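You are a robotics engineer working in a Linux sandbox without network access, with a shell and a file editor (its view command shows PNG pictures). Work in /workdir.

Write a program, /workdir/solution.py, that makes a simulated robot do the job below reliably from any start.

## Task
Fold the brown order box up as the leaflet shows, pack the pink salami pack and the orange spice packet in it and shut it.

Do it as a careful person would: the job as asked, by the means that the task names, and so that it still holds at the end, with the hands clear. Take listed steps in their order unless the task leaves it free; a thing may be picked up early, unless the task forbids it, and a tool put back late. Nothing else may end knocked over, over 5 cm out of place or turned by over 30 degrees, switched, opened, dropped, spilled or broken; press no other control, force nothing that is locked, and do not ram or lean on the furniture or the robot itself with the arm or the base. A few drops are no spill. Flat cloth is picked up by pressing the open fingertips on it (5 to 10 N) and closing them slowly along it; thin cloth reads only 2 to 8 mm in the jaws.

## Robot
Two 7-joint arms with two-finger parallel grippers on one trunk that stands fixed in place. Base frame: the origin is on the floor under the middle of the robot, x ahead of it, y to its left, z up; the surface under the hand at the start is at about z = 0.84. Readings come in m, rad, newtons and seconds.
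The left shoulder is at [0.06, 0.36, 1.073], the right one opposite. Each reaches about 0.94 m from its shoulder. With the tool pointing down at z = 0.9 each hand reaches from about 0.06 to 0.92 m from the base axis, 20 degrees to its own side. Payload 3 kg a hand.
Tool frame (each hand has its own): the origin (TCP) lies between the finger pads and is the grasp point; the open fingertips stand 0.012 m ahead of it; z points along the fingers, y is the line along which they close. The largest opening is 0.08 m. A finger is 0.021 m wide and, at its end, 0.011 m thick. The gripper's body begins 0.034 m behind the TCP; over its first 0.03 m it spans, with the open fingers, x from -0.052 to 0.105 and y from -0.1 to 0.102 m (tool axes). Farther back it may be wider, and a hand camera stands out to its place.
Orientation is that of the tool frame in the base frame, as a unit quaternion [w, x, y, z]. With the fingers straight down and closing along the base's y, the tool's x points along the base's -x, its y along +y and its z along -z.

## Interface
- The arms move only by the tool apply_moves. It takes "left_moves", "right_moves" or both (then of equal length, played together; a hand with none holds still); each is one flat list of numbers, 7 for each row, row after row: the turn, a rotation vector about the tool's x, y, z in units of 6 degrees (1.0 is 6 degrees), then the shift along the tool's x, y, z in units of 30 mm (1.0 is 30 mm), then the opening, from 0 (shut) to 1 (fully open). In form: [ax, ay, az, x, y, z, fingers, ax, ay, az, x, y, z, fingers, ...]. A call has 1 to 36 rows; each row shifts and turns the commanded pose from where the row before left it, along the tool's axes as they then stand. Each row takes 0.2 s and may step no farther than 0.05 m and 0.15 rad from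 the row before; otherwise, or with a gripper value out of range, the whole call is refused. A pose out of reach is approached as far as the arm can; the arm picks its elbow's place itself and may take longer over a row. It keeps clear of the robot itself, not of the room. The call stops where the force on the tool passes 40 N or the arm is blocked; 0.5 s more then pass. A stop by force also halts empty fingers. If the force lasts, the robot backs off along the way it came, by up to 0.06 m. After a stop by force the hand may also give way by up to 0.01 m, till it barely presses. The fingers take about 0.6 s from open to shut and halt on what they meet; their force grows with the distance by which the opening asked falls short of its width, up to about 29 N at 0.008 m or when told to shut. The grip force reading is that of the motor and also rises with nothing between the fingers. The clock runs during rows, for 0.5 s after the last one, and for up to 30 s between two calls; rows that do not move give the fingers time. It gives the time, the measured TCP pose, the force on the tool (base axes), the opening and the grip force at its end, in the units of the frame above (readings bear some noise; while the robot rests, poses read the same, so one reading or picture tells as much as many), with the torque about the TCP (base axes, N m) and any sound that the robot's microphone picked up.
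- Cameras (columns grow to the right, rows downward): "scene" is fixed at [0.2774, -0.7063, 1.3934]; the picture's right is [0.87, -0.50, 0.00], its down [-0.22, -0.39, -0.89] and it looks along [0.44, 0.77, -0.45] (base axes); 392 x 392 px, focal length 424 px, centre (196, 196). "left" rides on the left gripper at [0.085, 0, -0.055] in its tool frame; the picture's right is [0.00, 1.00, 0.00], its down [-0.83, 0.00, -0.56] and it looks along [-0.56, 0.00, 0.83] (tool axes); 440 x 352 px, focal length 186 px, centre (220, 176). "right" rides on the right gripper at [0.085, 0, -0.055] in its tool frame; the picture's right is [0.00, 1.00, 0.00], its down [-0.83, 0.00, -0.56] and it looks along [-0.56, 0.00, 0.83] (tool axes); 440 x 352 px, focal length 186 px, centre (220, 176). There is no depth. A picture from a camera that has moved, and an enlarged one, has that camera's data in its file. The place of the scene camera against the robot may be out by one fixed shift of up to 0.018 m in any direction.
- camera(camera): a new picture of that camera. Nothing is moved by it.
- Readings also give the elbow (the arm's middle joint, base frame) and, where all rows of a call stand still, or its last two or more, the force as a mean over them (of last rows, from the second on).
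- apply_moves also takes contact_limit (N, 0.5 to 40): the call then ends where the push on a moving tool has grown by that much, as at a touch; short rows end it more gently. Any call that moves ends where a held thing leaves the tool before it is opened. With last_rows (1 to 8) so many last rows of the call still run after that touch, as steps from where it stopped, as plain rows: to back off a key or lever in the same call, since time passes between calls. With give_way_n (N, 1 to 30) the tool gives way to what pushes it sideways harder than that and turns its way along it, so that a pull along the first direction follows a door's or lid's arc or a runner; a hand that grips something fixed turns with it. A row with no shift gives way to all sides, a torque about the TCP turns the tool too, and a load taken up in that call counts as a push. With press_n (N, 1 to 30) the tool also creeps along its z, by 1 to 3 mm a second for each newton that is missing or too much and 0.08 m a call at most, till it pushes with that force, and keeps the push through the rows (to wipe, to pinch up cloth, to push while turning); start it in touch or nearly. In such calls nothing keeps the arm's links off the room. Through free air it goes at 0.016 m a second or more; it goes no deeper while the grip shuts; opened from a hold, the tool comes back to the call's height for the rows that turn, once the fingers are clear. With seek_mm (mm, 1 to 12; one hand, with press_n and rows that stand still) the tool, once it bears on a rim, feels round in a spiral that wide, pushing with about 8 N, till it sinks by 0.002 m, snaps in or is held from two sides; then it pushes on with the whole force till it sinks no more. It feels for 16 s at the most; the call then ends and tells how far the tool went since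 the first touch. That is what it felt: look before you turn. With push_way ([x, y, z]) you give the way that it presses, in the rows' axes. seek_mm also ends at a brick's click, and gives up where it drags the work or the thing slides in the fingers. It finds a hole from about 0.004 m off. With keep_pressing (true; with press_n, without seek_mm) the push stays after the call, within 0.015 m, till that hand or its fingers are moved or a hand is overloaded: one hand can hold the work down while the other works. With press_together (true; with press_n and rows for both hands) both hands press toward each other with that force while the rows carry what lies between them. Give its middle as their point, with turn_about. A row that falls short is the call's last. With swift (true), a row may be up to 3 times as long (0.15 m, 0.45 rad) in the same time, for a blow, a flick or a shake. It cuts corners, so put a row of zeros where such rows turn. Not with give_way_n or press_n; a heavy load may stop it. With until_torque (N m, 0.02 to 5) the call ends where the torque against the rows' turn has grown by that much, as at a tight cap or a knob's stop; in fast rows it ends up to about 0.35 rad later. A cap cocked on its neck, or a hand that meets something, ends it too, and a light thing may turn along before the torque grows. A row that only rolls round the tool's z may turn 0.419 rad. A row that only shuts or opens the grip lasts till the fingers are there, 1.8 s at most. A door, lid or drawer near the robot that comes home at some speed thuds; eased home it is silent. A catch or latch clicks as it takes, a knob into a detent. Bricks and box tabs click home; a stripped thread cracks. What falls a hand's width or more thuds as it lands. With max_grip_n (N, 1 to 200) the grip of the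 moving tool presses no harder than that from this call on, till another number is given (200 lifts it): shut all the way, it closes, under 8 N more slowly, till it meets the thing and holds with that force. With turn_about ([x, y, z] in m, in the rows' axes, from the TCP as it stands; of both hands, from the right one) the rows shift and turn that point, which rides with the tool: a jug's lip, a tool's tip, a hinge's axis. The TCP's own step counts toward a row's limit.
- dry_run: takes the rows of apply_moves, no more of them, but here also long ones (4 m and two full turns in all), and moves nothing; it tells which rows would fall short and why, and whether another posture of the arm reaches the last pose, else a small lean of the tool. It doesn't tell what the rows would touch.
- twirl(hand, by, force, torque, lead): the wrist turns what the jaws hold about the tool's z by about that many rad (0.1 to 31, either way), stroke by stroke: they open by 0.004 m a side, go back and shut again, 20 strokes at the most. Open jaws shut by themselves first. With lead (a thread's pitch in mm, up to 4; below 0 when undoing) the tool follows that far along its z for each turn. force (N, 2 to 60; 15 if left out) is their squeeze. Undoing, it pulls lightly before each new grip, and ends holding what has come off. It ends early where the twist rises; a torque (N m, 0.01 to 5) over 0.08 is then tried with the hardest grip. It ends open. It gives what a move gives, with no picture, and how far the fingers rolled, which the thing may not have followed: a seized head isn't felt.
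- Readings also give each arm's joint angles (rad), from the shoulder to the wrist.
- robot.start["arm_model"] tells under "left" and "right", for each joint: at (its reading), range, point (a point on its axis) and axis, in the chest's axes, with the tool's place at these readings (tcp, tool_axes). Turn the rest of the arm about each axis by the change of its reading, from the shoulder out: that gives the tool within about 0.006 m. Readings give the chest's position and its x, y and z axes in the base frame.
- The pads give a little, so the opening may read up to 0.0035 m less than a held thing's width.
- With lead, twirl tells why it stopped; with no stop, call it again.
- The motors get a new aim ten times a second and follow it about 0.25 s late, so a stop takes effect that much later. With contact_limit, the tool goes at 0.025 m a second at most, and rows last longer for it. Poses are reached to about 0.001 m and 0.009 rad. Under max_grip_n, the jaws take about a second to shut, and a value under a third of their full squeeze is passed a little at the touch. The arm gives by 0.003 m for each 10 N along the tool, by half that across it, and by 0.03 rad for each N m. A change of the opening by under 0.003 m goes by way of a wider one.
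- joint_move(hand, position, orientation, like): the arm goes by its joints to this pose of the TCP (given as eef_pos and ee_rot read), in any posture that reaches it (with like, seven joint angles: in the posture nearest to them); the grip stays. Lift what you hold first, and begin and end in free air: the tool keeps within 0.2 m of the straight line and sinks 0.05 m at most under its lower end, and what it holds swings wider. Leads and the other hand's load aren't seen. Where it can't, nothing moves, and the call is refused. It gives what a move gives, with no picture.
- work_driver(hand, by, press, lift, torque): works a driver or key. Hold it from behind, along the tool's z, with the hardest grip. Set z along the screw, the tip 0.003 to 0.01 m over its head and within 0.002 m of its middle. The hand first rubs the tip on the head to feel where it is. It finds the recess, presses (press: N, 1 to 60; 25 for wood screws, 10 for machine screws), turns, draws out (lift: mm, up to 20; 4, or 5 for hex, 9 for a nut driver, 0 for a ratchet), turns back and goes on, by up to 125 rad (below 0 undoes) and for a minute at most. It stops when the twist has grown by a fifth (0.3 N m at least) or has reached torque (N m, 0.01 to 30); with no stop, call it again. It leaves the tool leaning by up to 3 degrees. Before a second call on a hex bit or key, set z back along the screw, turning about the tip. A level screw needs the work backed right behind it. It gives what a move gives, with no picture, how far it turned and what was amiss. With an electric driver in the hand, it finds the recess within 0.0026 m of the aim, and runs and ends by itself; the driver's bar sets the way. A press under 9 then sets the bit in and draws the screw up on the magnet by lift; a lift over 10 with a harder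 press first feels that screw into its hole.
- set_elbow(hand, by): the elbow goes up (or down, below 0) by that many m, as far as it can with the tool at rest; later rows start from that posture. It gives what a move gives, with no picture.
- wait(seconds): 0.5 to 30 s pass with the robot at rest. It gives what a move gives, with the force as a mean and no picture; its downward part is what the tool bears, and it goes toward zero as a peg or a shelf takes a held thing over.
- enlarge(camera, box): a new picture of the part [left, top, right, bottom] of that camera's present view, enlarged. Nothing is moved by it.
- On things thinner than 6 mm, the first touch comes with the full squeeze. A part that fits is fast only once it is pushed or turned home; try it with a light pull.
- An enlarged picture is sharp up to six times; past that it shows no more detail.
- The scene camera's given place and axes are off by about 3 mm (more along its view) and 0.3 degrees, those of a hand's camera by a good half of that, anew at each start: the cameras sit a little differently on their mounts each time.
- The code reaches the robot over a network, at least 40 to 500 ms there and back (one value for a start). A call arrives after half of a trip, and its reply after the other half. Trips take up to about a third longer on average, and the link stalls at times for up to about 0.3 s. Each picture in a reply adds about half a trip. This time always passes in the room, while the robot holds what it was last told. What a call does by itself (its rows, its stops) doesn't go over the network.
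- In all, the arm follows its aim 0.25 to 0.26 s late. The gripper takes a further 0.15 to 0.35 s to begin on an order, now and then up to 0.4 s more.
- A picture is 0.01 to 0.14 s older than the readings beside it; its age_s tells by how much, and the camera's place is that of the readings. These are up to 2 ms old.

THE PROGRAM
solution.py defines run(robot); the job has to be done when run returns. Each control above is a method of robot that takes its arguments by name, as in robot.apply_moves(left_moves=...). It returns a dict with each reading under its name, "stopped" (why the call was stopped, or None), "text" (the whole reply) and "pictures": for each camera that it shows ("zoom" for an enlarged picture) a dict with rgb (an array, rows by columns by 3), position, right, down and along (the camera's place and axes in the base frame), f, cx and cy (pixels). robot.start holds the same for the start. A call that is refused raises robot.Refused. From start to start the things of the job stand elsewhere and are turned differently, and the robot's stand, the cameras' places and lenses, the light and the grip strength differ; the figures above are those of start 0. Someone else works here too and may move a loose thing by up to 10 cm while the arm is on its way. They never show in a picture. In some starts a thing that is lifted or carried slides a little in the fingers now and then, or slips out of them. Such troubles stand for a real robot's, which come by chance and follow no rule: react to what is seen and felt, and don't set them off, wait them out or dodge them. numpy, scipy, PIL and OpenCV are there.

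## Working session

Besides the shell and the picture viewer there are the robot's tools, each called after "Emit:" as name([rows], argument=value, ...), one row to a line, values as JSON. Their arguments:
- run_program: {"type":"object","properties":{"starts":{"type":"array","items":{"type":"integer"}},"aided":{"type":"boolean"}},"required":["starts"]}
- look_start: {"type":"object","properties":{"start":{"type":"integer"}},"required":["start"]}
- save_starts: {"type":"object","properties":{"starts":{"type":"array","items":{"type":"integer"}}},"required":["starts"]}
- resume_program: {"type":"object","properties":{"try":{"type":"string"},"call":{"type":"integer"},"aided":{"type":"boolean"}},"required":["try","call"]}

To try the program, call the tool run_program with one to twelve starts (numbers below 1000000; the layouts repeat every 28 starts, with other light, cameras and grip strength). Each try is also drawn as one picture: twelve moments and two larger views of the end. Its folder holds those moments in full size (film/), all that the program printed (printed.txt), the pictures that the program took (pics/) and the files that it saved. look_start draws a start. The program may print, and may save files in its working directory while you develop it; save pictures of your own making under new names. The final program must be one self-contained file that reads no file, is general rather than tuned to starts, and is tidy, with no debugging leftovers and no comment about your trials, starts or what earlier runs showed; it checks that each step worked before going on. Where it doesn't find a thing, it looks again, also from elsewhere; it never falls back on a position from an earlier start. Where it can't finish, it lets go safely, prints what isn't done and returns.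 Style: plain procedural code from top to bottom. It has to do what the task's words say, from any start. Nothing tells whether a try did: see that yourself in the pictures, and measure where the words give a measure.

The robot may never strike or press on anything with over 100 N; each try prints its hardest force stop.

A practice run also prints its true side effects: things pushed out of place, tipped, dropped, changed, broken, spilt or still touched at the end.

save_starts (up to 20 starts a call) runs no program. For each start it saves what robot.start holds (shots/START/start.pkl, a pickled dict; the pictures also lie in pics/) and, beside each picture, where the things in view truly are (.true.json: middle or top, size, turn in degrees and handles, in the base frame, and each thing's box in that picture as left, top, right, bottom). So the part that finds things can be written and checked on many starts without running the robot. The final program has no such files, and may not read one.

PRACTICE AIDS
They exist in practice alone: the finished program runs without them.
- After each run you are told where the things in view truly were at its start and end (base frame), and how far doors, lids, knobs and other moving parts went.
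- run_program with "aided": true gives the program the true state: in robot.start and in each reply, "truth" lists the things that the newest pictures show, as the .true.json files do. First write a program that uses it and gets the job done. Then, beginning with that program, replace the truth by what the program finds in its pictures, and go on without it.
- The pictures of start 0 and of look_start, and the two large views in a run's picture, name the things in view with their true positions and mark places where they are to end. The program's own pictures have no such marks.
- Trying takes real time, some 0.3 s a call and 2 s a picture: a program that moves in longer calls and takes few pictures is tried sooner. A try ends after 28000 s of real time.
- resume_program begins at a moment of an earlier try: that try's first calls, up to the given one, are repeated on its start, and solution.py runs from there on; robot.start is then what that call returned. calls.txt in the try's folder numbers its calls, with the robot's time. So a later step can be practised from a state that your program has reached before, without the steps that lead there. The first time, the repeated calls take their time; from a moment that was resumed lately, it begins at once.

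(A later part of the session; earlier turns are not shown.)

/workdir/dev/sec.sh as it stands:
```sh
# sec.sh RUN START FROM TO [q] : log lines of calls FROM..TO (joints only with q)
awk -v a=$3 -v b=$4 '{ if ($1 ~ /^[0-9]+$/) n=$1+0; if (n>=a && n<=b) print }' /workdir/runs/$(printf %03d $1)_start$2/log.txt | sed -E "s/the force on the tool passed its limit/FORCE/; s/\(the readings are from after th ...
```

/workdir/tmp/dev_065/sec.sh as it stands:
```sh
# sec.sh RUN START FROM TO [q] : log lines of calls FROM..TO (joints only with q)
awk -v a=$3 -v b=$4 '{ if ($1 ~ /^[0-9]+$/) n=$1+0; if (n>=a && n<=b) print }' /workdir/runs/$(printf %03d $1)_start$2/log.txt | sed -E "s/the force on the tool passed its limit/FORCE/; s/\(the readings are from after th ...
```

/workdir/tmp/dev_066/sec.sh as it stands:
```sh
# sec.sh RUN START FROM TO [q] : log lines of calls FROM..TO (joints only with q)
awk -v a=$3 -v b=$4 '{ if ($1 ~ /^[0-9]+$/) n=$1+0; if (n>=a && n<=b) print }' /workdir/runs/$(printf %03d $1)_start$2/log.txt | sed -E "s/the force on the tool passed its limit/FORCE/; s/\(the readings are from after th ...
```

```bash
cd /workdir; sh dev/sec.sh 66 10 279 360; cat dev/hook.py
```

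```text
 280 hold_front_wall:951 L -79,-51,80.1 F1,-0,0 w31.8  | FW=86 BW=69 L=4 LFE=-14 LBE=-1 RFE=-14 RBE=-1 | box -2,-0,0
 282 hold_front_wall:952 L -56,-49,42.5 F-0,-0,0 w31.8  | FW=86 BW=69 L=4 LFE=-14 LBE=-1 RFE=-14 RBE=-1 | box -2,-0,0
 284 pinch:508 L -56,-49,42.6 F-0,0,0 w2.6  | FW=86 BW=68 L=4 LFE=-14 LBE=-1 RFE=-14 RBE=-1 | box -2,1,0
 286 hold_front_wall:954 L -56,-47,43.7 F-0,-0,-0 w2.6  | FW=87 BW=68 L=4 LFE=-14 LBE=-1 RFE=-14 RBE=-1 | box -3,1,0 tilt 1
 288 bear_down:499 L -57,-47,42.7 F-0,-1,11 w2.6  | FW=88 BW=68 L=4 LFE=-14 LBE=-1 RFE=-14 RBE=-1 | box -3,1,0
 290 go_near:536 R 175,20,348.0 F0,-0,1 w79.8  | FW=88 BW=68 L=4 LFE=-14 LBE=-1 RFE=-14 RBE=-1 | box -3,1,0
 FIT13 r 615,130,-90.6 FW=88 BW=67 L=7 TF=-2 LFE=-13 RFE=-14 m0.19 || err 0.6,-0.8,0.4 L+3
 294 fold_back_ear:979 R 177,99,68.8 F-0,-1,-1 w79.8  | FW=88 BW=68 LFE=-14 LBE=-1 RBE=-1 | box -1,-1,-0
 296 fold_back_ear:980 R 162,111,35.1 F0,-0,-0 w79.8  | FW=88 BW=64 LFE=-14 LBE=-1 RBE=-1 RW=-1 | box -1,-1,-0
 298 fold_back_ear:981 R 155,38,45.8 F0,0,1 w79.8  | FW=88 BW=71 LFE=-14 LBE=-1 RFE=-14 RBE=60 RW=-1 | box -2,-0,1
 300 fold_back_ear:983 R 90,43,35.4 F-0,-0,-0 w63.5  | FW=88 BW=59 L=4 LFE=-14 RFE=-14 RBE=159 RW=-1 | box -2,0,1
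 302 fold_back_ear:984 R 126,22,34.7 F-0,1,-0 w63.5  | FW=88 BW=59 LFE=-14 LBE=-1 RFE=-14 RBE=93 RW=-1 | box -2,0,1
 304 fold_back_ear:985 R 148,7,92.8 F0,-0,-0 w63.4  | FW=88 BW=59 LFE=-14 LBE=-1 RFE=-14 RBE=77 RW=-1 | box -2,0,-0
 306 fold_front_ear:993 R 133,-71,34.6 F-1,0,-0 w47.8  | FW=88 BW=59 LFE=-14 LBE=-1 RFE=-14 RBE=77 | box -2,0,-0
 308 fold_front_ear:994 R 85,-30,35.4 F5,-5,2 w46.2  | FW=94 BW=60 LFE=-14 LBE=-1 RFE=2 RBE=77 | box -18,12,14
 310 fold_front_ear:995 R 123,-27,35.3 F-1,-4,-0 w47.6  | FW=94 BW=60 LFE=-14 LBE=-1 RFE=2 RBE=77 | box -12,9,13
 312 fold_front_ear:996 R 161,-23,67.5 F1,0,-0 w47.6  | FW=88 BW=61 LFE=-14 LBE=-1 RFE=13 RBE=77 RW=-1 | box -1,0,1
 314 go_near:536 R 175,21,352.9 F1,1,-0 w79.5  | FW=88 BW=61 L=4 LFE=-14 LBE=-1 RFE=13 RBE=77 | box -1,-1,-0
 FIT14 r 616,128,-90.6 FW=88 BW=61 L=4 LFE=-13 RFE=86 RBE=80 m0.19 || err 0.4,-2.1,0.4 RFE+73 RBE+3
 318 lift_side:1007 R 238,-25,60.1 F-1,-0,1 w3.3  | FW=88 BW=61 LFE=-14 LBE=-1 RFE=13 | box -2,-0,-0
 320 lift_side:1008 R 238,-24,6.1 F-1,-0,-0 w3.3  | FW=88 BW=61 LFE=-14 LBE=-1 RFE=13 | box -2,-0,-0
 322 lift_side:1009 R 237,-24,4.1 F-0,0,-1 w3.3  | FW=88 BW=61 LFE=-14 LBE=-1 RFE=13 | box -2,-0,-0
 324 lift_side:1009 R 237,-24,2.0 F-0,1,-0 w3.3  | FW=88 BW=61 LFE=-14 LBE=-1 RFE=13 | box -2,-0,-0
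 326 lift_side:1009 R 237,-25,1.1 F0,0,-0 w3.3  | FW=88 BW=61 LFE=-14 LBE=-1 RFE=13 | box -2,-0,-0
 328 lift_edge:800 R 225,-24,0.2 F2,0,-0 w2.3  | FW=88 BW=61 LFE=-14 LBE=-1 RFE=13 | box -3,-0,-0
 330 lift_edge:800 R 224,-24,0.9 F6,0,-0 w2.3  | FW=88 BW=61 LFE=-14 LBE=-1 RFE=13 | box -3,-0,-0
 332 lift_edge:803 R 222,-24,19.1 F4,0,-0 w2.5  | FW=88 BW=61 LFE=-14 LBE=-1 RFE=13 RBE=77 ROW=4 RWT=6 RIW=5 | box -3,-0,-0
 334 lift_edge:803 R 213,-24,39.6 F5,-1,1 w2.5  | FW=88 BW=61 LFE=-14 LBE=-1 RFE=13 RBE=77 ROW=4 RWT=16 RIW=15 | box -3,0,-0
 336 lift_edge:803 R 198,-24,53.5 F3,0,1 w2.9  | FW=88 BW=61 LFE=-14 LBE=-1 RFE=13 RBE=77 RWT=41 RIW=15 | box -3,0,-0
 338 lift_side:1011 R 214,-24,33.9 F7,1,3 w1.9  | FW=88 BW=61 LFE=-14 LBE=-1 RFE=13 RBE=77 RWT=26 RIW=5 | box -3,-0,-0
 340 lift_side:1012 R 227,-24,30.7 F0,-1,-0 w3.3  | FW=88 BW=61 LFE=-14 LBE=-1 RFE=13 RWT=18 RIW=1 | box -3,-0,-0
 342 raise_side:1020 R 178,-23,18.9 F0,-0,0 w80.1  | FW=88 BW=61 LFE=-14 LBE=-1 RFE=13 RBE=77 RWT=18 RIW=1 | box -3,-0,-0
 344 raise_side:1022 R 66,-22,119.7 F0,-1,1 w39.8  | FW=88 BW=61 L=4 LFE=-14 LBE=-1 RFE=13 RBE=77 RW=-1 | box -3,0,-0
 346 raise_side:1024 R 29,-21,78.5 F-1,-0,-1 w36.0  | FW=88 BW=61 L=4 LFE=-14 LBE=-1 RFE=13 RBE=77 RW=-1 | box -2,-0,-0
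 348 raise_side:1025 R 142,-23,107.3 F0,-0,-0 w40.1  | FW=88 BW=61 LFE=-14 LBE=-1 RFE=13 RBE=77 RW=-1 RWT=16 | box -2,-0,-0
 350 go_near:536 R 175,23,350.5 F-0,1,-0 w79.8  | FW=88 BW=61 L=4 LFE=-14 LBE=-1 RFE=13 RBE=77 | box -2,-0,-0
 FIT15 r 617,128,-90.6 FW=87 BW=61 L=4 LFE=-13 RFE=85 RBE=80 ROW=-11 m0.17 || err 1.1,-2.2,0.4 ROW-11
PRINT build_right_side: the side wall did not come up
 354 ease_off:504 R 175,21,350.2 F-0,-0,0 w79.8  | FW=88 BW=61 L=4 LFE=-14 LBE=-1 RFE=13 RBE=77 | box -2,-1,-0
 356 let_go:1437 R 175,21,350.2 F0,0,0 w79.8  | FW=88 BW=61 L=4 LFE=-14 LBE=-1 RFE=13 RBE=77 | box -2,-1,-0
 358 let_go:1441 R 197,21,395.9 F0,-0,1 w79.8  | FW=88 BW=61 L=4 LFE=-14 LBE=-1 RFE=13 RBE=77 | box -2,-1,-0
 360 ease_off:504 L -56,-51,40.4 F2,1,3 w2.9  | FW=88 BW=61 L=4 LFE=-14 LBE=-1 RFE=13 RBE=77 | box -1,-3,-0

# ================= dev hook =================
import pickle, base64, sys, time, traceback, zlib
np.set_printoptions(precision=1, suppress=True, linewidth=220)
TR = {}
DEV = dict(n=0, fits=0, t0=time.time(), clock=0)
def log(*a):
    with open('log.txt', 'a') as f: print(*a, file=f)
def short(name):
    if isinstance(name, str): return {'front wall': 'FW', 'back wall': 'BW', 'lid': 'L', 'tuck': 'TF'}.get(name, name)
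    return 'LR'[name[1] > 0] + {'front ear': 'FE', 'back ear': 'BE', 'wing': 'W', 'outer wall': 'OW', 'wall top': 'WT', 'inner wall': 'IW'}[name[0]]
def true_name(name):
    if isinstance(name, str): return {'tuck': 'tuck flap'}.get(name, name)
    return NAME[name[1]] + ' ' + {'wing': 'lid wing'}.get(name[0], name[0])
def true_state():
    out = {}
    b = TR.get('brown order box')
    if b and not b.get('old'):
        c = np.array(b['centre'][:2]) * 1000; a = b['yaw']; P = [c]
        for n, l in {'front wall': (0, -46.4), 'back wall': (0, 46.4), 'left outer wall': (-88.3, 0), 'right outer wall': (88.3, 0)}.items():
            if n in TR and not TR[n].get('old'): P.append(np.array(TR[n]['pivot'][:2]) * 1000 - rot_z(a)[:2, :2] @ l)
        c = np.mean(P, 0); out.update(x=c[0], y=c[1], yaw=a, tilt=b.get('tilt'))
    for name in CREASES:
        t = TR.get(true_name(name))
        if t and not t.get('old') and 'now' in t: out[name] = t['now']
    return out
def angles_text(s, skip_done=True):
    return ' '.join(f'{short(n)}={s[n]:.0f}' for n in CREASES if n in s and abs(s[n]) > 0.9 and not (skip_done and n in done and abs(s[n] - 90) < 4))
def true_text():
    s = true_state(); text = angles_text(s)
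    if 'x' in s:
        d = to_box(np.array([s['x'], s['y'], 840]))
        text += f" | box {d[0]:.0f},{d[1]:.0f},{(s['yaw'] - state['yaw'] + 180) % 360 - 180:.0f}" + (f" tilt {s['tilt']}" if s['tilt'] else '')
    for n in ('pink salami pack', 'orange spice packet'):
        if n in TR and not TR[n].get('old'):
            d = to_box(np.array(TR[n]['centre']) * 1000)
            if abs(d[0]) < 150 and abs(d[1]) < 150: text += f" | {n.split()[1]} {d} {(TR[n]['yaw'] - state['yaw'] + 90) % 180 - 90:.0f} t{TR[n].get('tilt')}"
    return text
class Proxy:
    def __init__(self, robot):
        self.robot, self.start, self.Refused = robot, robot.start, robot.Refused
        self.take(robot.start)
    def take(self, r):
        if 'truth' in r:
            tt = r['truth']; tt = tt['things'] if isinstance(tt, dict) else tt
            for t in TR.values(): t['old'] = True
            for t in tt: TR[t['name'].replace('brown order box ', '')] = dict(t)
        DEV['clock'] = r.get('clock') or DEV['clock']
    def peek(self):
        if 'truth' in self.start:
            DEV['n'] += 1; self.take(self.robot.camera(camera='scene'))
    def __getattr__(self, method):
        def call(**k):
            try: r = getattr(self.robot, method)(**k)
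            except self.Refused as e:
                DEV['n'] += 1; log('  REFUSED', method, str(e)[:300]); raise
            DEV['n'] += 1; self.take(r)
            if method in ('apply_moves', 'joint_move'):
                hand = LEFT if 'left_moves' in k or k.get('hand') == 'left' else RIGHT
                n = DEV['n']
                if TRACE: self.peek()
                f = [s for s in traceback.extract_stack() if s.name not in ('call', 'move', 'push', 'grip', 'push_till_felt', 'sink_to')][-1]
                q = r[NAME[hand] + '_ee_rot']; axes = Rotation.from_quat([q[1], q[2], q[3], q[0]]).as_matrix()
                tip = to_box(np.array(r[NAME[hand] + '_eef_pos']) * 1000 + 12 * axes[:, 2])
                F = np.array(r.get(NAME[hand] + '_mean force', r[NAME[hand] + '_ft_force'])) @ rot_z(state['yaw'])
                ex = [l.replace("hand out of reach, approached as far as the arm can", "OOR")[:170] for l in r['text'].split('\n') if l.strip() and not l.startswith(('left_', 'right_', 'chest', 'clock', 'taken')) and 'force on the tool changed' not in l and 'times;' not in l and 'stops so far' not in l and 'joints allow' not in l]
                log(f" {n} {f.name}:{f.lineno} {NAME[hand][0].upper()} {tip[0]:.0f},{tip[1]:.0f},{tip[2]:.1f} F{F[0]:.0f},{F[1]:.0f},{F[2]:.0f} w{r[NAME[hand] + '_gripper_width'] * 1000:.1f}",
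                    ('q' + ','.join(f'{x:.1f}' for x in r[NAME[hand] + '_joint angles'])) if JOINTS else '', '|', true_text() if TRACE else '', *(['!!', ex] if ex else []))
            return r
        return call
_make_view = make_view
def make_view(picture, hand):
    view = _make_view(picture, hand)
    view['raw'] = {k: (np.array(picture[k]) if k != 'rgb' else np.array(picture['rgb'], np.uint8)) for k in ('rgb', 'position', 'right', 'down', 'along', 'f', 'cx', 'cy')}
    return view
_fit_box = fit_box
def fit_box(views, *args, **kw):
    DEV['fits'] += 1; before = dict(state); DEV['robot'].peek(); true = true_state(); t0 = time.time()
    try: _fit_box(views, *args, **kw)
    finally:
        pickle.dump(dict(views=[(v['raw'], v['hand']) for v in views], args=args, kw=kw, before=before, after=dict(state), true=true, scene=dict(scene), done=set(done), step=DEV.get('step'), reading=dict(reading)),
                    open(f"fit{DEV['fits']:03d}.pkl", 'wb'))
        err = ''
        if 'x' in true: err = f"err {state['x'] - true['x']:.1f},{state['y'] - true['y']:.1f},{(state['yaw'] - true['yaw'] + 180) % 360 - 180:.1f} "
        err += ' '.join(f'{short(n)}{state[n] - true[n]:+.0f}' for n in CREASES if n in true and abs(state[n] - true[n]) > 2.5 and n not in done)
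        log(f" FIT{DEV['fits']} {''.join(NAME[v['hand']][0] for v in views)} {state['x']:.0f},{state['y']:.0f},{state['yaw']:.1f} {angles_text(state)} cov{covered(views):.2f} mis{mismatch(views, state):.2f} {time.time() - t0:.1f}s || {err}")
_attempt = attempt
def attempt(robot, step):
    DEV['step'] = step.__name__
    log(f"== {step.__name__} call {DEV['n']} t={DEV['clock']} real {time.time() - DEV['t0']:.0f}s")
    pickle.dump(dict(state=state, scene=scene, aim=aim, done=done, sounds=sounds, reading=reading, n=DEV['n'], fits=DEV['fits']), open(f'at_{step.__name__}.pkl', 'wb'))
    if step.__name__ == STOP_AT: return False
    ok = _attempt(robot, step)
    if step.__name__ in ('survey', 'calibrate'):
        log('  scene', {k: np.round(v, 1).tolist() for k, v in scene.items()}, 'mount', np.round([state['mount', h, k] for h in BOTH for k in range(6)], 2).tolist(), 'blur %.2f' % state['blur'])
    return ok
_print = print
def print(*a, **k):
    if not k: log('PRINT', *a)
    _print(*a, **k)
_let_go = let_go
def let_go(robot):
    if NO_RETRY: raise SystemExit
    _let_go(robot)
_run = run
_begin = begin
def begin(robot):
    _begin(robot)
    if RESUME:
        saved = pickle.loads(zlib.decompress(base64.b64decode(RESUME[1])))
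        state.update(saved['state']); scene.update(saved['scene']); aim.update(saved['aim']); done.update(saved['done']); sounds.extend(saved['sounds'])
        for h in BOTH:
            if h not in reading: reading[h] = saved['reading'][h]
        DEV.update(n=saved['n'], fits=saved['fits'])
        STEPS[:] = STEPS[[s.__name__ for s in STEPS].index(RESUME[0]):]
def run(robot):
    DEV['robot'] = proxy = Proxy(robot)
    if RESUME and 'left_eef_pos' not in robot.start:
        saved = pickle.loads(zlib.decompress(base64.b64decode(RESUME[1]))); reading.update(saved['reading'])
    try: _run(proxy)
    except SystemExit: pass
    except Exception:
        log(traceback.format_exc()); raise
    log(f"== end call {DEV['n']} t={DEV['clock']} real {time.time() - DEV['t0']:.0f}s")
```

View /workdir/runs/066_start10/film.png

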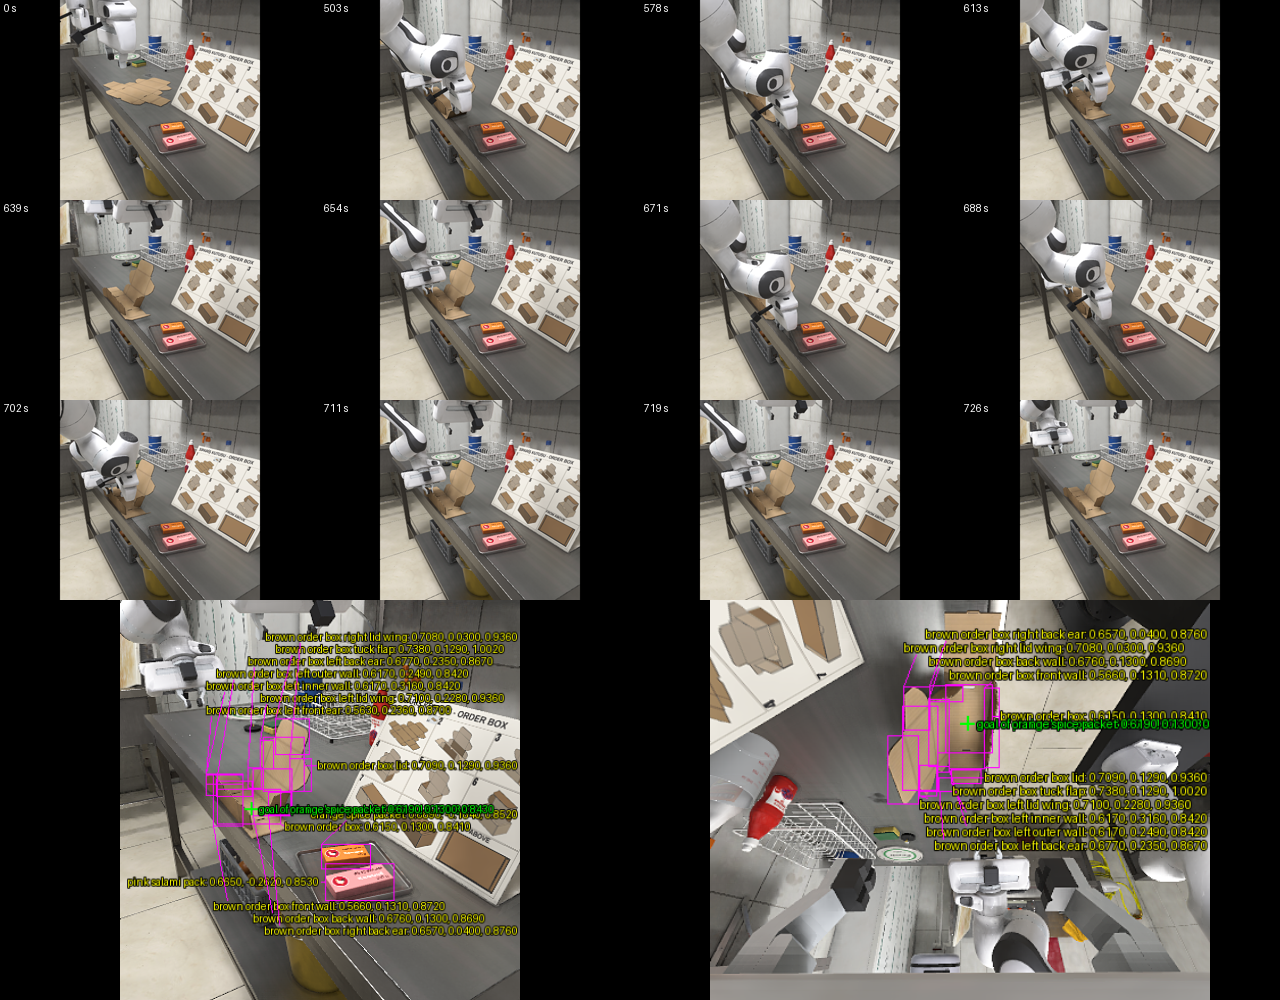

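```bash
cd /workdir; for r in 064 065 066; do for d in runs/${r}_*; do echo "## $d"; grep -E "fold_front_ear" $d/log.txt | awk 'NR%4==1||NR%4==2' | sed -E 's/fold_front_ear/ffe/; s/ (BW|L|TF|[LR]BE|[LR]W|ROW|RWT|RIW)=-?[0-9]+//g' | cut -c1-120; done; done 2>/dev/null | head -120
```

```text
## runs/064_start14
## runs/065_start0
 302 ffe:986 R 141,-72,36.9 F0,-0,-0 w48.5 q0.5,0.6,0.4,1.8,-0.3,0.8,1.0 | FW=88 LFE=-12 RFE=-12 | box -0,-0,-1
 304 ffe:987 R 92,-29,36.7 F-0,2,0 w48.6 q0.6,0.8,0.4,1.4,-0.3,1.0,1.0 | FW=87 LFE=-12 RFE=166 | box -0,0,-1
 477 ffe:986 L -142,-72,36.5 F0,-1,0 w47.7 q0.4,0.0,-0.3,2.6,0.0,0.5,0.1 | FW=88 LFE=-12 | box 0,-1,-0
 479 ffe:987 L -91,-28,37.2 F1,0,2 w47.7 q0.4,0.2,-0.3,2.4,0.1,0.6,0.1 | FW=88 LFE=164 | box 0,-0,-0 tilt 1
## runs/065_start14
 294 ffe:986 R 142,-69,36.3 F0,-0,-0 w48.5 q0.7,0.4,0.1,2.0,-0.0,0.7,0.8 | FW=88 LFE=-13 RFE=-13 | box -0,0,-1
 296 ffe:987 R 92,-27,36.0 F1,1,0 w48.5 q0.7,0.6,0.1,1.7,-0.1,0.8,0.8 | FW=88 LFE=-12 RFE=163 | box -1,0,-1
 459 ffe:986 L -141,-71,36.5 F-0,-0,0 w47.5 q0.3,0.1,-0.2,2.5,0.0,0.5,0.0 | FW=88 LFE=-12 | box 1,-0,-0
 461 ffe:987 L -91,-28,37.2 F-0,1,1 w47.5 q0.4,0.2,-0.2,2.4,0.1,0.6,0.1 | FW=88 LFE=162 | box 1,-0,1
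## runs/065_start17
 262 ffe:986 R 141,-72,36.2 F-0,-1,0 w47.7 q0.5,0.5,0.2,1.9,-0.1,0.8,0.8 | FW=88 LFE=-14 RFE=-14 | box 0,0,0
 264 ffe:987 R 92,-29,35.7 F-0,1,1 w47.7 q0.6,0.7,0.2,1.6,-0.1,0.9,0.8 | FW=87 LFE=-14 RFE=166 | box 0,0,-1
 439 ffe:986 L -141,-71,36.2 F-0,-0,0 w47.7 q0.4,0.1,-0.2,2.5,0.0,0.6,0.2 | FW=88 LFE=-14 | box -0,1,-1
 441 ffe:987 L -89,-27,36.0 F0,1,0 w47.7 q0.4,0.3,-0.2,2.3,0.1,0.6,0.2 | FW=88 LFE=165 | box 0,1,0 tilt 1
## runs/065_start21
 304 ffe:986 R 139,-70,37.2 F-0,-0,-0 w48.4 q0.6,0.6,0.2,1.7,-0.2,0.9,1.0 | FW=88 LFE=-11 RFE=-11 | box -2,-0,-0
 306 ffe:987 R 91,-26,36.0 F0,1,-0 w48.3 q0.7,0.8,0.2,1.3,-0.2,1.0,1.0 | FW=87 LFE=-11 RFE=161 | box -2,-0,-0
 479 ffe:986 L -140,-68,36.2 F-0,-1,-0 w48.7 q0.5,0.0,-0.5,2.6,0.0,0.5,-0.0 | FW=88 LFE=-11 | box -1,0,-0
 481 ffe:987 L -91,-26,35.6 F0,1,0 w48.3 q0.6,0.2,-0.5,2.4,0.1,0.6,0.0 | FW=88 LFE=164 | box -1,1,-0 tilt 1
## runs/065_start22
 288 ffe:986 R 139,-70,34.4 F0,1,-0 w47.2 q0.6,0.7,0.3,1.6,-0.3,0.9,1.0 | FW=88 LFE=-13 RFE=-13 | box 1,1,-0
 290 ffe:987 R 89,-25,34.2 F0,1,0 w47.2 q0.7,0.9,0.3,1.1,-0.3,1.1,1.0 | FW=87 LFE=-13 RFE=164 | box -1,2,-0
 465 ffe:986 L -139,-71,34.7 F-0,0,-0 w48.0 q0.4,0.0,-0.4,2.6,0.0,0.5,0.0 | FW=88 LFE=-13 | box 1,1,-0
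 467 ffe:987 L -90,-28,34.5 F-0,1,1 w48.0 q0.4,0.1,-0.3,2.4,0.1,0.6,0.1 | FW=88 LFE=169 | box 1,1,-0 tilt 1
## runs/065_start23
 291 ffe:986 R 140,-71,35.8 F0,1,-1 w47.4 q0.9,0.5,-0.4,2.0,0.2,0.8,0.4 | FW=88 LFE=-10 RFE=-10 | box 0,1,0
 293 ffe:987 R 90,-29,36.4 F-0,-0,-0 w47.4 q0.8,0.6,-0.3,1.7,0.2,0.9,0.4 | FW=87 LFE=-10 RFE=170 | box -0,2,0
 466 ffe:986 L -141,-72,36.9 F0,-0,0 w47.6 q0.1,0.3,0.1,2.2,-0.1,0.7,0.3 | FW=88 LFE=-10 | box 2,2,-1
 468 ffe:987 L -91,-29,36.4 F-1,1,1 w47.6 q-0.0,0.5,0.4,2.0,-0.3,0.8,0.5 | FW=88 LFE=170 | box 2,2,0
## runs/065_start6
 292 ffe:986 R 141,-70,34.2 F0,0,-0 w47.3 q0.5,0.5,0.3,1.8,-0.2,0.8,0.9 | FW=88 LFE=-10 RFE=-10 | box 1,2,0
 294 ffe:987 R 91,-26,33.5 F0,1,0 w47.3 q0.5,0.7,0.3,1.5,-0.2,0.9,0.9 | FW=87 LFE=-10 RFE=167 | box 0,2,-1
 467 ffe:986 L -140,-71,37.0 F-1,1,-1 w47.9 q0.3,0.1,-0.2,2.5,0.1,0.6,0.1 | FW=88 LFE=-9 | box 1,1,0
 469 ffe:987 L -89,-30,37.8 F-0,1,0 w47.9 q0.4,0.2,-0.2,2.3,0.1,0.6,0.1 | FW=88 LFE=169 | box 2,2,0
## runs/065_start7
 292 ffe:986 R 136,-73,36.9 F-0,-0,0 w47.3 q0.4,0.7,0.5,1.7,-0.4,0.9,1.0 | FW=88 LFE=-11 RFE=-11 | box -2,-0,-0
 294 ffe:987 R 88,-32,36.3 F1,1,1 w47.3 q0.5,0.9,0.5,1.3,-0.4,1.1,1.0 | FW=87 LFE=-11 RFE=170 | box -3,-0,-0
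 467 ffe:986 L -141,-72,39.4 F-1,-1,-1 w47.7 q0.3,0.1,-0.2,2.5,0.0,0.6,0.1 | FW=87 LFE=-11 | box -2,-0,0
 469 ffe:987 L -88,-29,38.6 F-1,-0,0 w47.6 q0.4,0.2,-0.2,2.3,0.1,0.6,0.2 | FW=88 LFE=166 | box -0,0,0 tilt 1
## runs/065_start8
 300 ffe:986 R 140,-71,34.7 F-0,-0,-0 w48.6 q0.5,0.6,0.4,1.8,-0.3,0.8,1.0 | FW=88 LFE=-13 RFE=-13 | box 1,1,-1
 302 ffe:987 R 91,-28,34.7 F1,1,0 w48.6 q0.5,0.8,0.4,1.4,-0.3,1.0,1.0 | FW=88 LFE=-13 RFE=168 | box -0,2,0
 475 ffe:986 L -139,-71,35.3 F0,1,0 w47.9 q0.5,0.0,-0.5,2.6,0.0,0.5,0.0 | FW=88 LFE=-12 | box 1,0,0
 477 ffe:987 L -87,-27,36.9 F-2,1,1 w47.8 q0.5,0.2,-0.4,2.4,0.1,0.6,0.1 | FW=88 LFE=166 | box 1,1,-1 tilt 1
## runs/066_start1
## runs/066_start10
 306 ffe:993 R 133,-71,34.6 F-1,0,-0 w47.8  | FW=88 LFE=-14 RFE=-14 | box -2,0,-0
 308 ffe:994 R 85,-30,35.4 F5,-5,2 w46.2  | FW=94 LFE=-14 RFE=2 | box -18,12,14
## runs/066_start13
 418 ffe:993 R 141,-72,37.4 F-0,0,0 w48.3  | FW=88 LFE=-12 RFE=-12 | box 0,1,0
 420 ffe:994 R 91,-27,35.9 F0,1,1 w48.4  | FW=87 LFE=-12 RFE=164 | box 0,1,-1
 593 ffe:993 L -139,-74,36.4 F0,0,-0 w48.4  | FW=88 LFE=-12 | box 2,-0,-0
 595 ffe:994 L -89,-30,35.8 F0,0,-0 w48.4  | FW=88 LFE=172 | box 3,1,-0 tilt 1
## runs/066_start16
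 262 ffe:993 R 142,-71,32.7 F-1,0,1 w47.9  | FW=87 LFE=-12 RFE=-12 | box -0,1,0
 264 ffe:994 R 90,-28,32.5 F0,1,1 w47.8  | FW=88 LFE=-12 RFE=169 | box -0,1,0
 427 ffe:993 L -141,-71,38.0 F0,0,1 w47.6  | FW=88 LFE=-12 | box 1,1,-0
 429 ffe:994 L -90,-27,37.6 F-0,1,1 w47.6  | FW=88 LFE=162 | box 1,1,1
## runs/066_start17
 260 ffe:993 R 143,-70,35.3 F0,1,-1 w48.2  | FW=87 LFE=-15 RFE=-11 | box -0,0,-0
 262 ffe:994 R 93,-27,35.8 F-0,1,1 w48.3  | FW=87 LFE=-15 RFE=162 | box -0,-0,-0
 435 ffe:993 L -139,-71,34.7 F-0,-0,0 w47.6  | FW=87 LFE=-15 | box 1,1,0
 437 ffe:994 L -88,-28,36.1 F1,1,1 w47.8  | FW=88 LFE=164 | box 1,1,0 tilt 1
## runs/066_start2
 248 ffe:993 R 141,-72,36.4 F0,0,1 w48.7  | FW=88 LFE=-15 RFE=-15 | box -0,2,0
 250 ffe:994 R 90,-28,36.6 F-0,2,-0 w48.7  | FW=88 LFE=-15 RFE=168 | box -1,2,-1
 413 ffe:993 L -140,-70,36.6 F1,0,0 w47.7  | FW=88 LFE=-14 | box 1,2,0
 415 ffe:994 L -89,-28,36.8 F0,1,2 w48.0  | FW=88 LFE=164 | box 1,1,1
## runs/066_start23
 260 ffe:993 R 139,-72,34.1 F0,1,-0 w47.6  | FW=88 LFE=-10 RFE=-10 | box 0,1,0
 262 ffe:994 R 89,-30,35.4 F0,1,0 w47.6  | FW=87 LFE=-10 RFE=171 | box -1,2,0
 437 ffe:993 L -139,-73,39.0 F0,-1,-0 w47.8  | FW=88 LFE=-10 | box 2,2,-0
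 439 ffe:994 L -91,-30,37.9 F0,1,1 w47.8  | FW=88 LFE=169 | box 2,2,1
## runs/066_start25
## runs/066_start26
 281 ffe:993 R 141,-68,37.3 F0,-1,0 w48.4  | FW=88 LFE=-15 RFE=-14 | box 0,-0,-0
 283 ffe:994 R 92,-30,36.1 F-0,1,0 w48.4  | FW=88 LFE=-15 RFE=168 | box -0,-0,1
 456 ffe:993 L -141,-72,37.5 F1,-0,0 w47.5  | FW=88 LFE=-14 | box 0,0,-0
 458 ffe:994 L -88,-28,35.7 F-1,1,0 w47.5  | FW=88 LFE=165 | box 0,0,-0 tilt 1
## runs/066_start4
 286 ffe:993 R 141,-69,36.5 F0,1,1 w48.3  | FW=88 LFE=-9 RFE=-9 | box -1,-0,0
 288 ffe:994 R 91,-28,36.6 F-0,1,1 w48.3  | FW=88 LFE=-9 RFE=164 | box -1,0,0
 451 ffe:993 L -139,-72,36.2 F-0,-0,-0 w47.9  | FW=87 LFE=-8 | box 1,0,-0
 453 ffe:994 L -89,-29,36.8 F0,-0,0 w48.0  | FW=88 LFE=167 | box 2,1,-0
## runs/066_start5
 288 ffe:993 R 140,-69,36.5 F0,-0,-0 w48.7  | FW=88 LFE=-12 RFE=-12 | box -0,-0,-0
 290 ffe:994 R 91,-26,36.0 F0,1,1 w48.2  | FW=88 LFE=-12 RFE=160 | box 0,-0,-0
 455 ffe:993 L -137,-74,37.1 F0,0,-1 w47.7  | FW=88 LFE=-11 | box -0,-1,-0
 457 ffe:994 L -86,-31,37.9 F-1,0,0 w47.9  | FW=89 LFE=170 | box 1,-0,-0 tilt 1
## runs/066_start9
 260 ffe:993 R 139,-71,37.2 F-0,0,-0 w48.6  | FW=88 LFE=-12 RFE=-12 | box -1,-0,-0
 262 ffe:994 R 90,-29,36.7 F1,1,-1 w48.5  | FW=88 LFE=-12 RFE=162 | box -1,-0,-0
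 425 ffe:993 L -140,-72,37.5 F1,-0,-0 w48.2  | FW=88 LFE=-12 | box -0,-0,-0
 427 ffe:994 L -90,-29,37.7 F-1,1,0 w48.4  | FW=89 LFE=165 | box 0,0,-0 tilt 1
```

```bash
cd /workdir; ls runs | tail -40
```

```text
060_start14
061_start0
061_start14
061_start22
061_start23
061_start8
062_start0
062_start14
062_start22
062_start23
062_start3
062_start8
063_start0
063_start14
063_start22
063_start23
063_start7
063_start8
064_start14
065_start0
065_start14
065_start17
065_start21
065_start22
065_start23
065_start6
065_start7
065_start8
066_start1
066_start10
066_start13
066_start16
066_start17
066_start2
066_start23
066_start25
066_start26
066_start4
066_start5
066_start9
```

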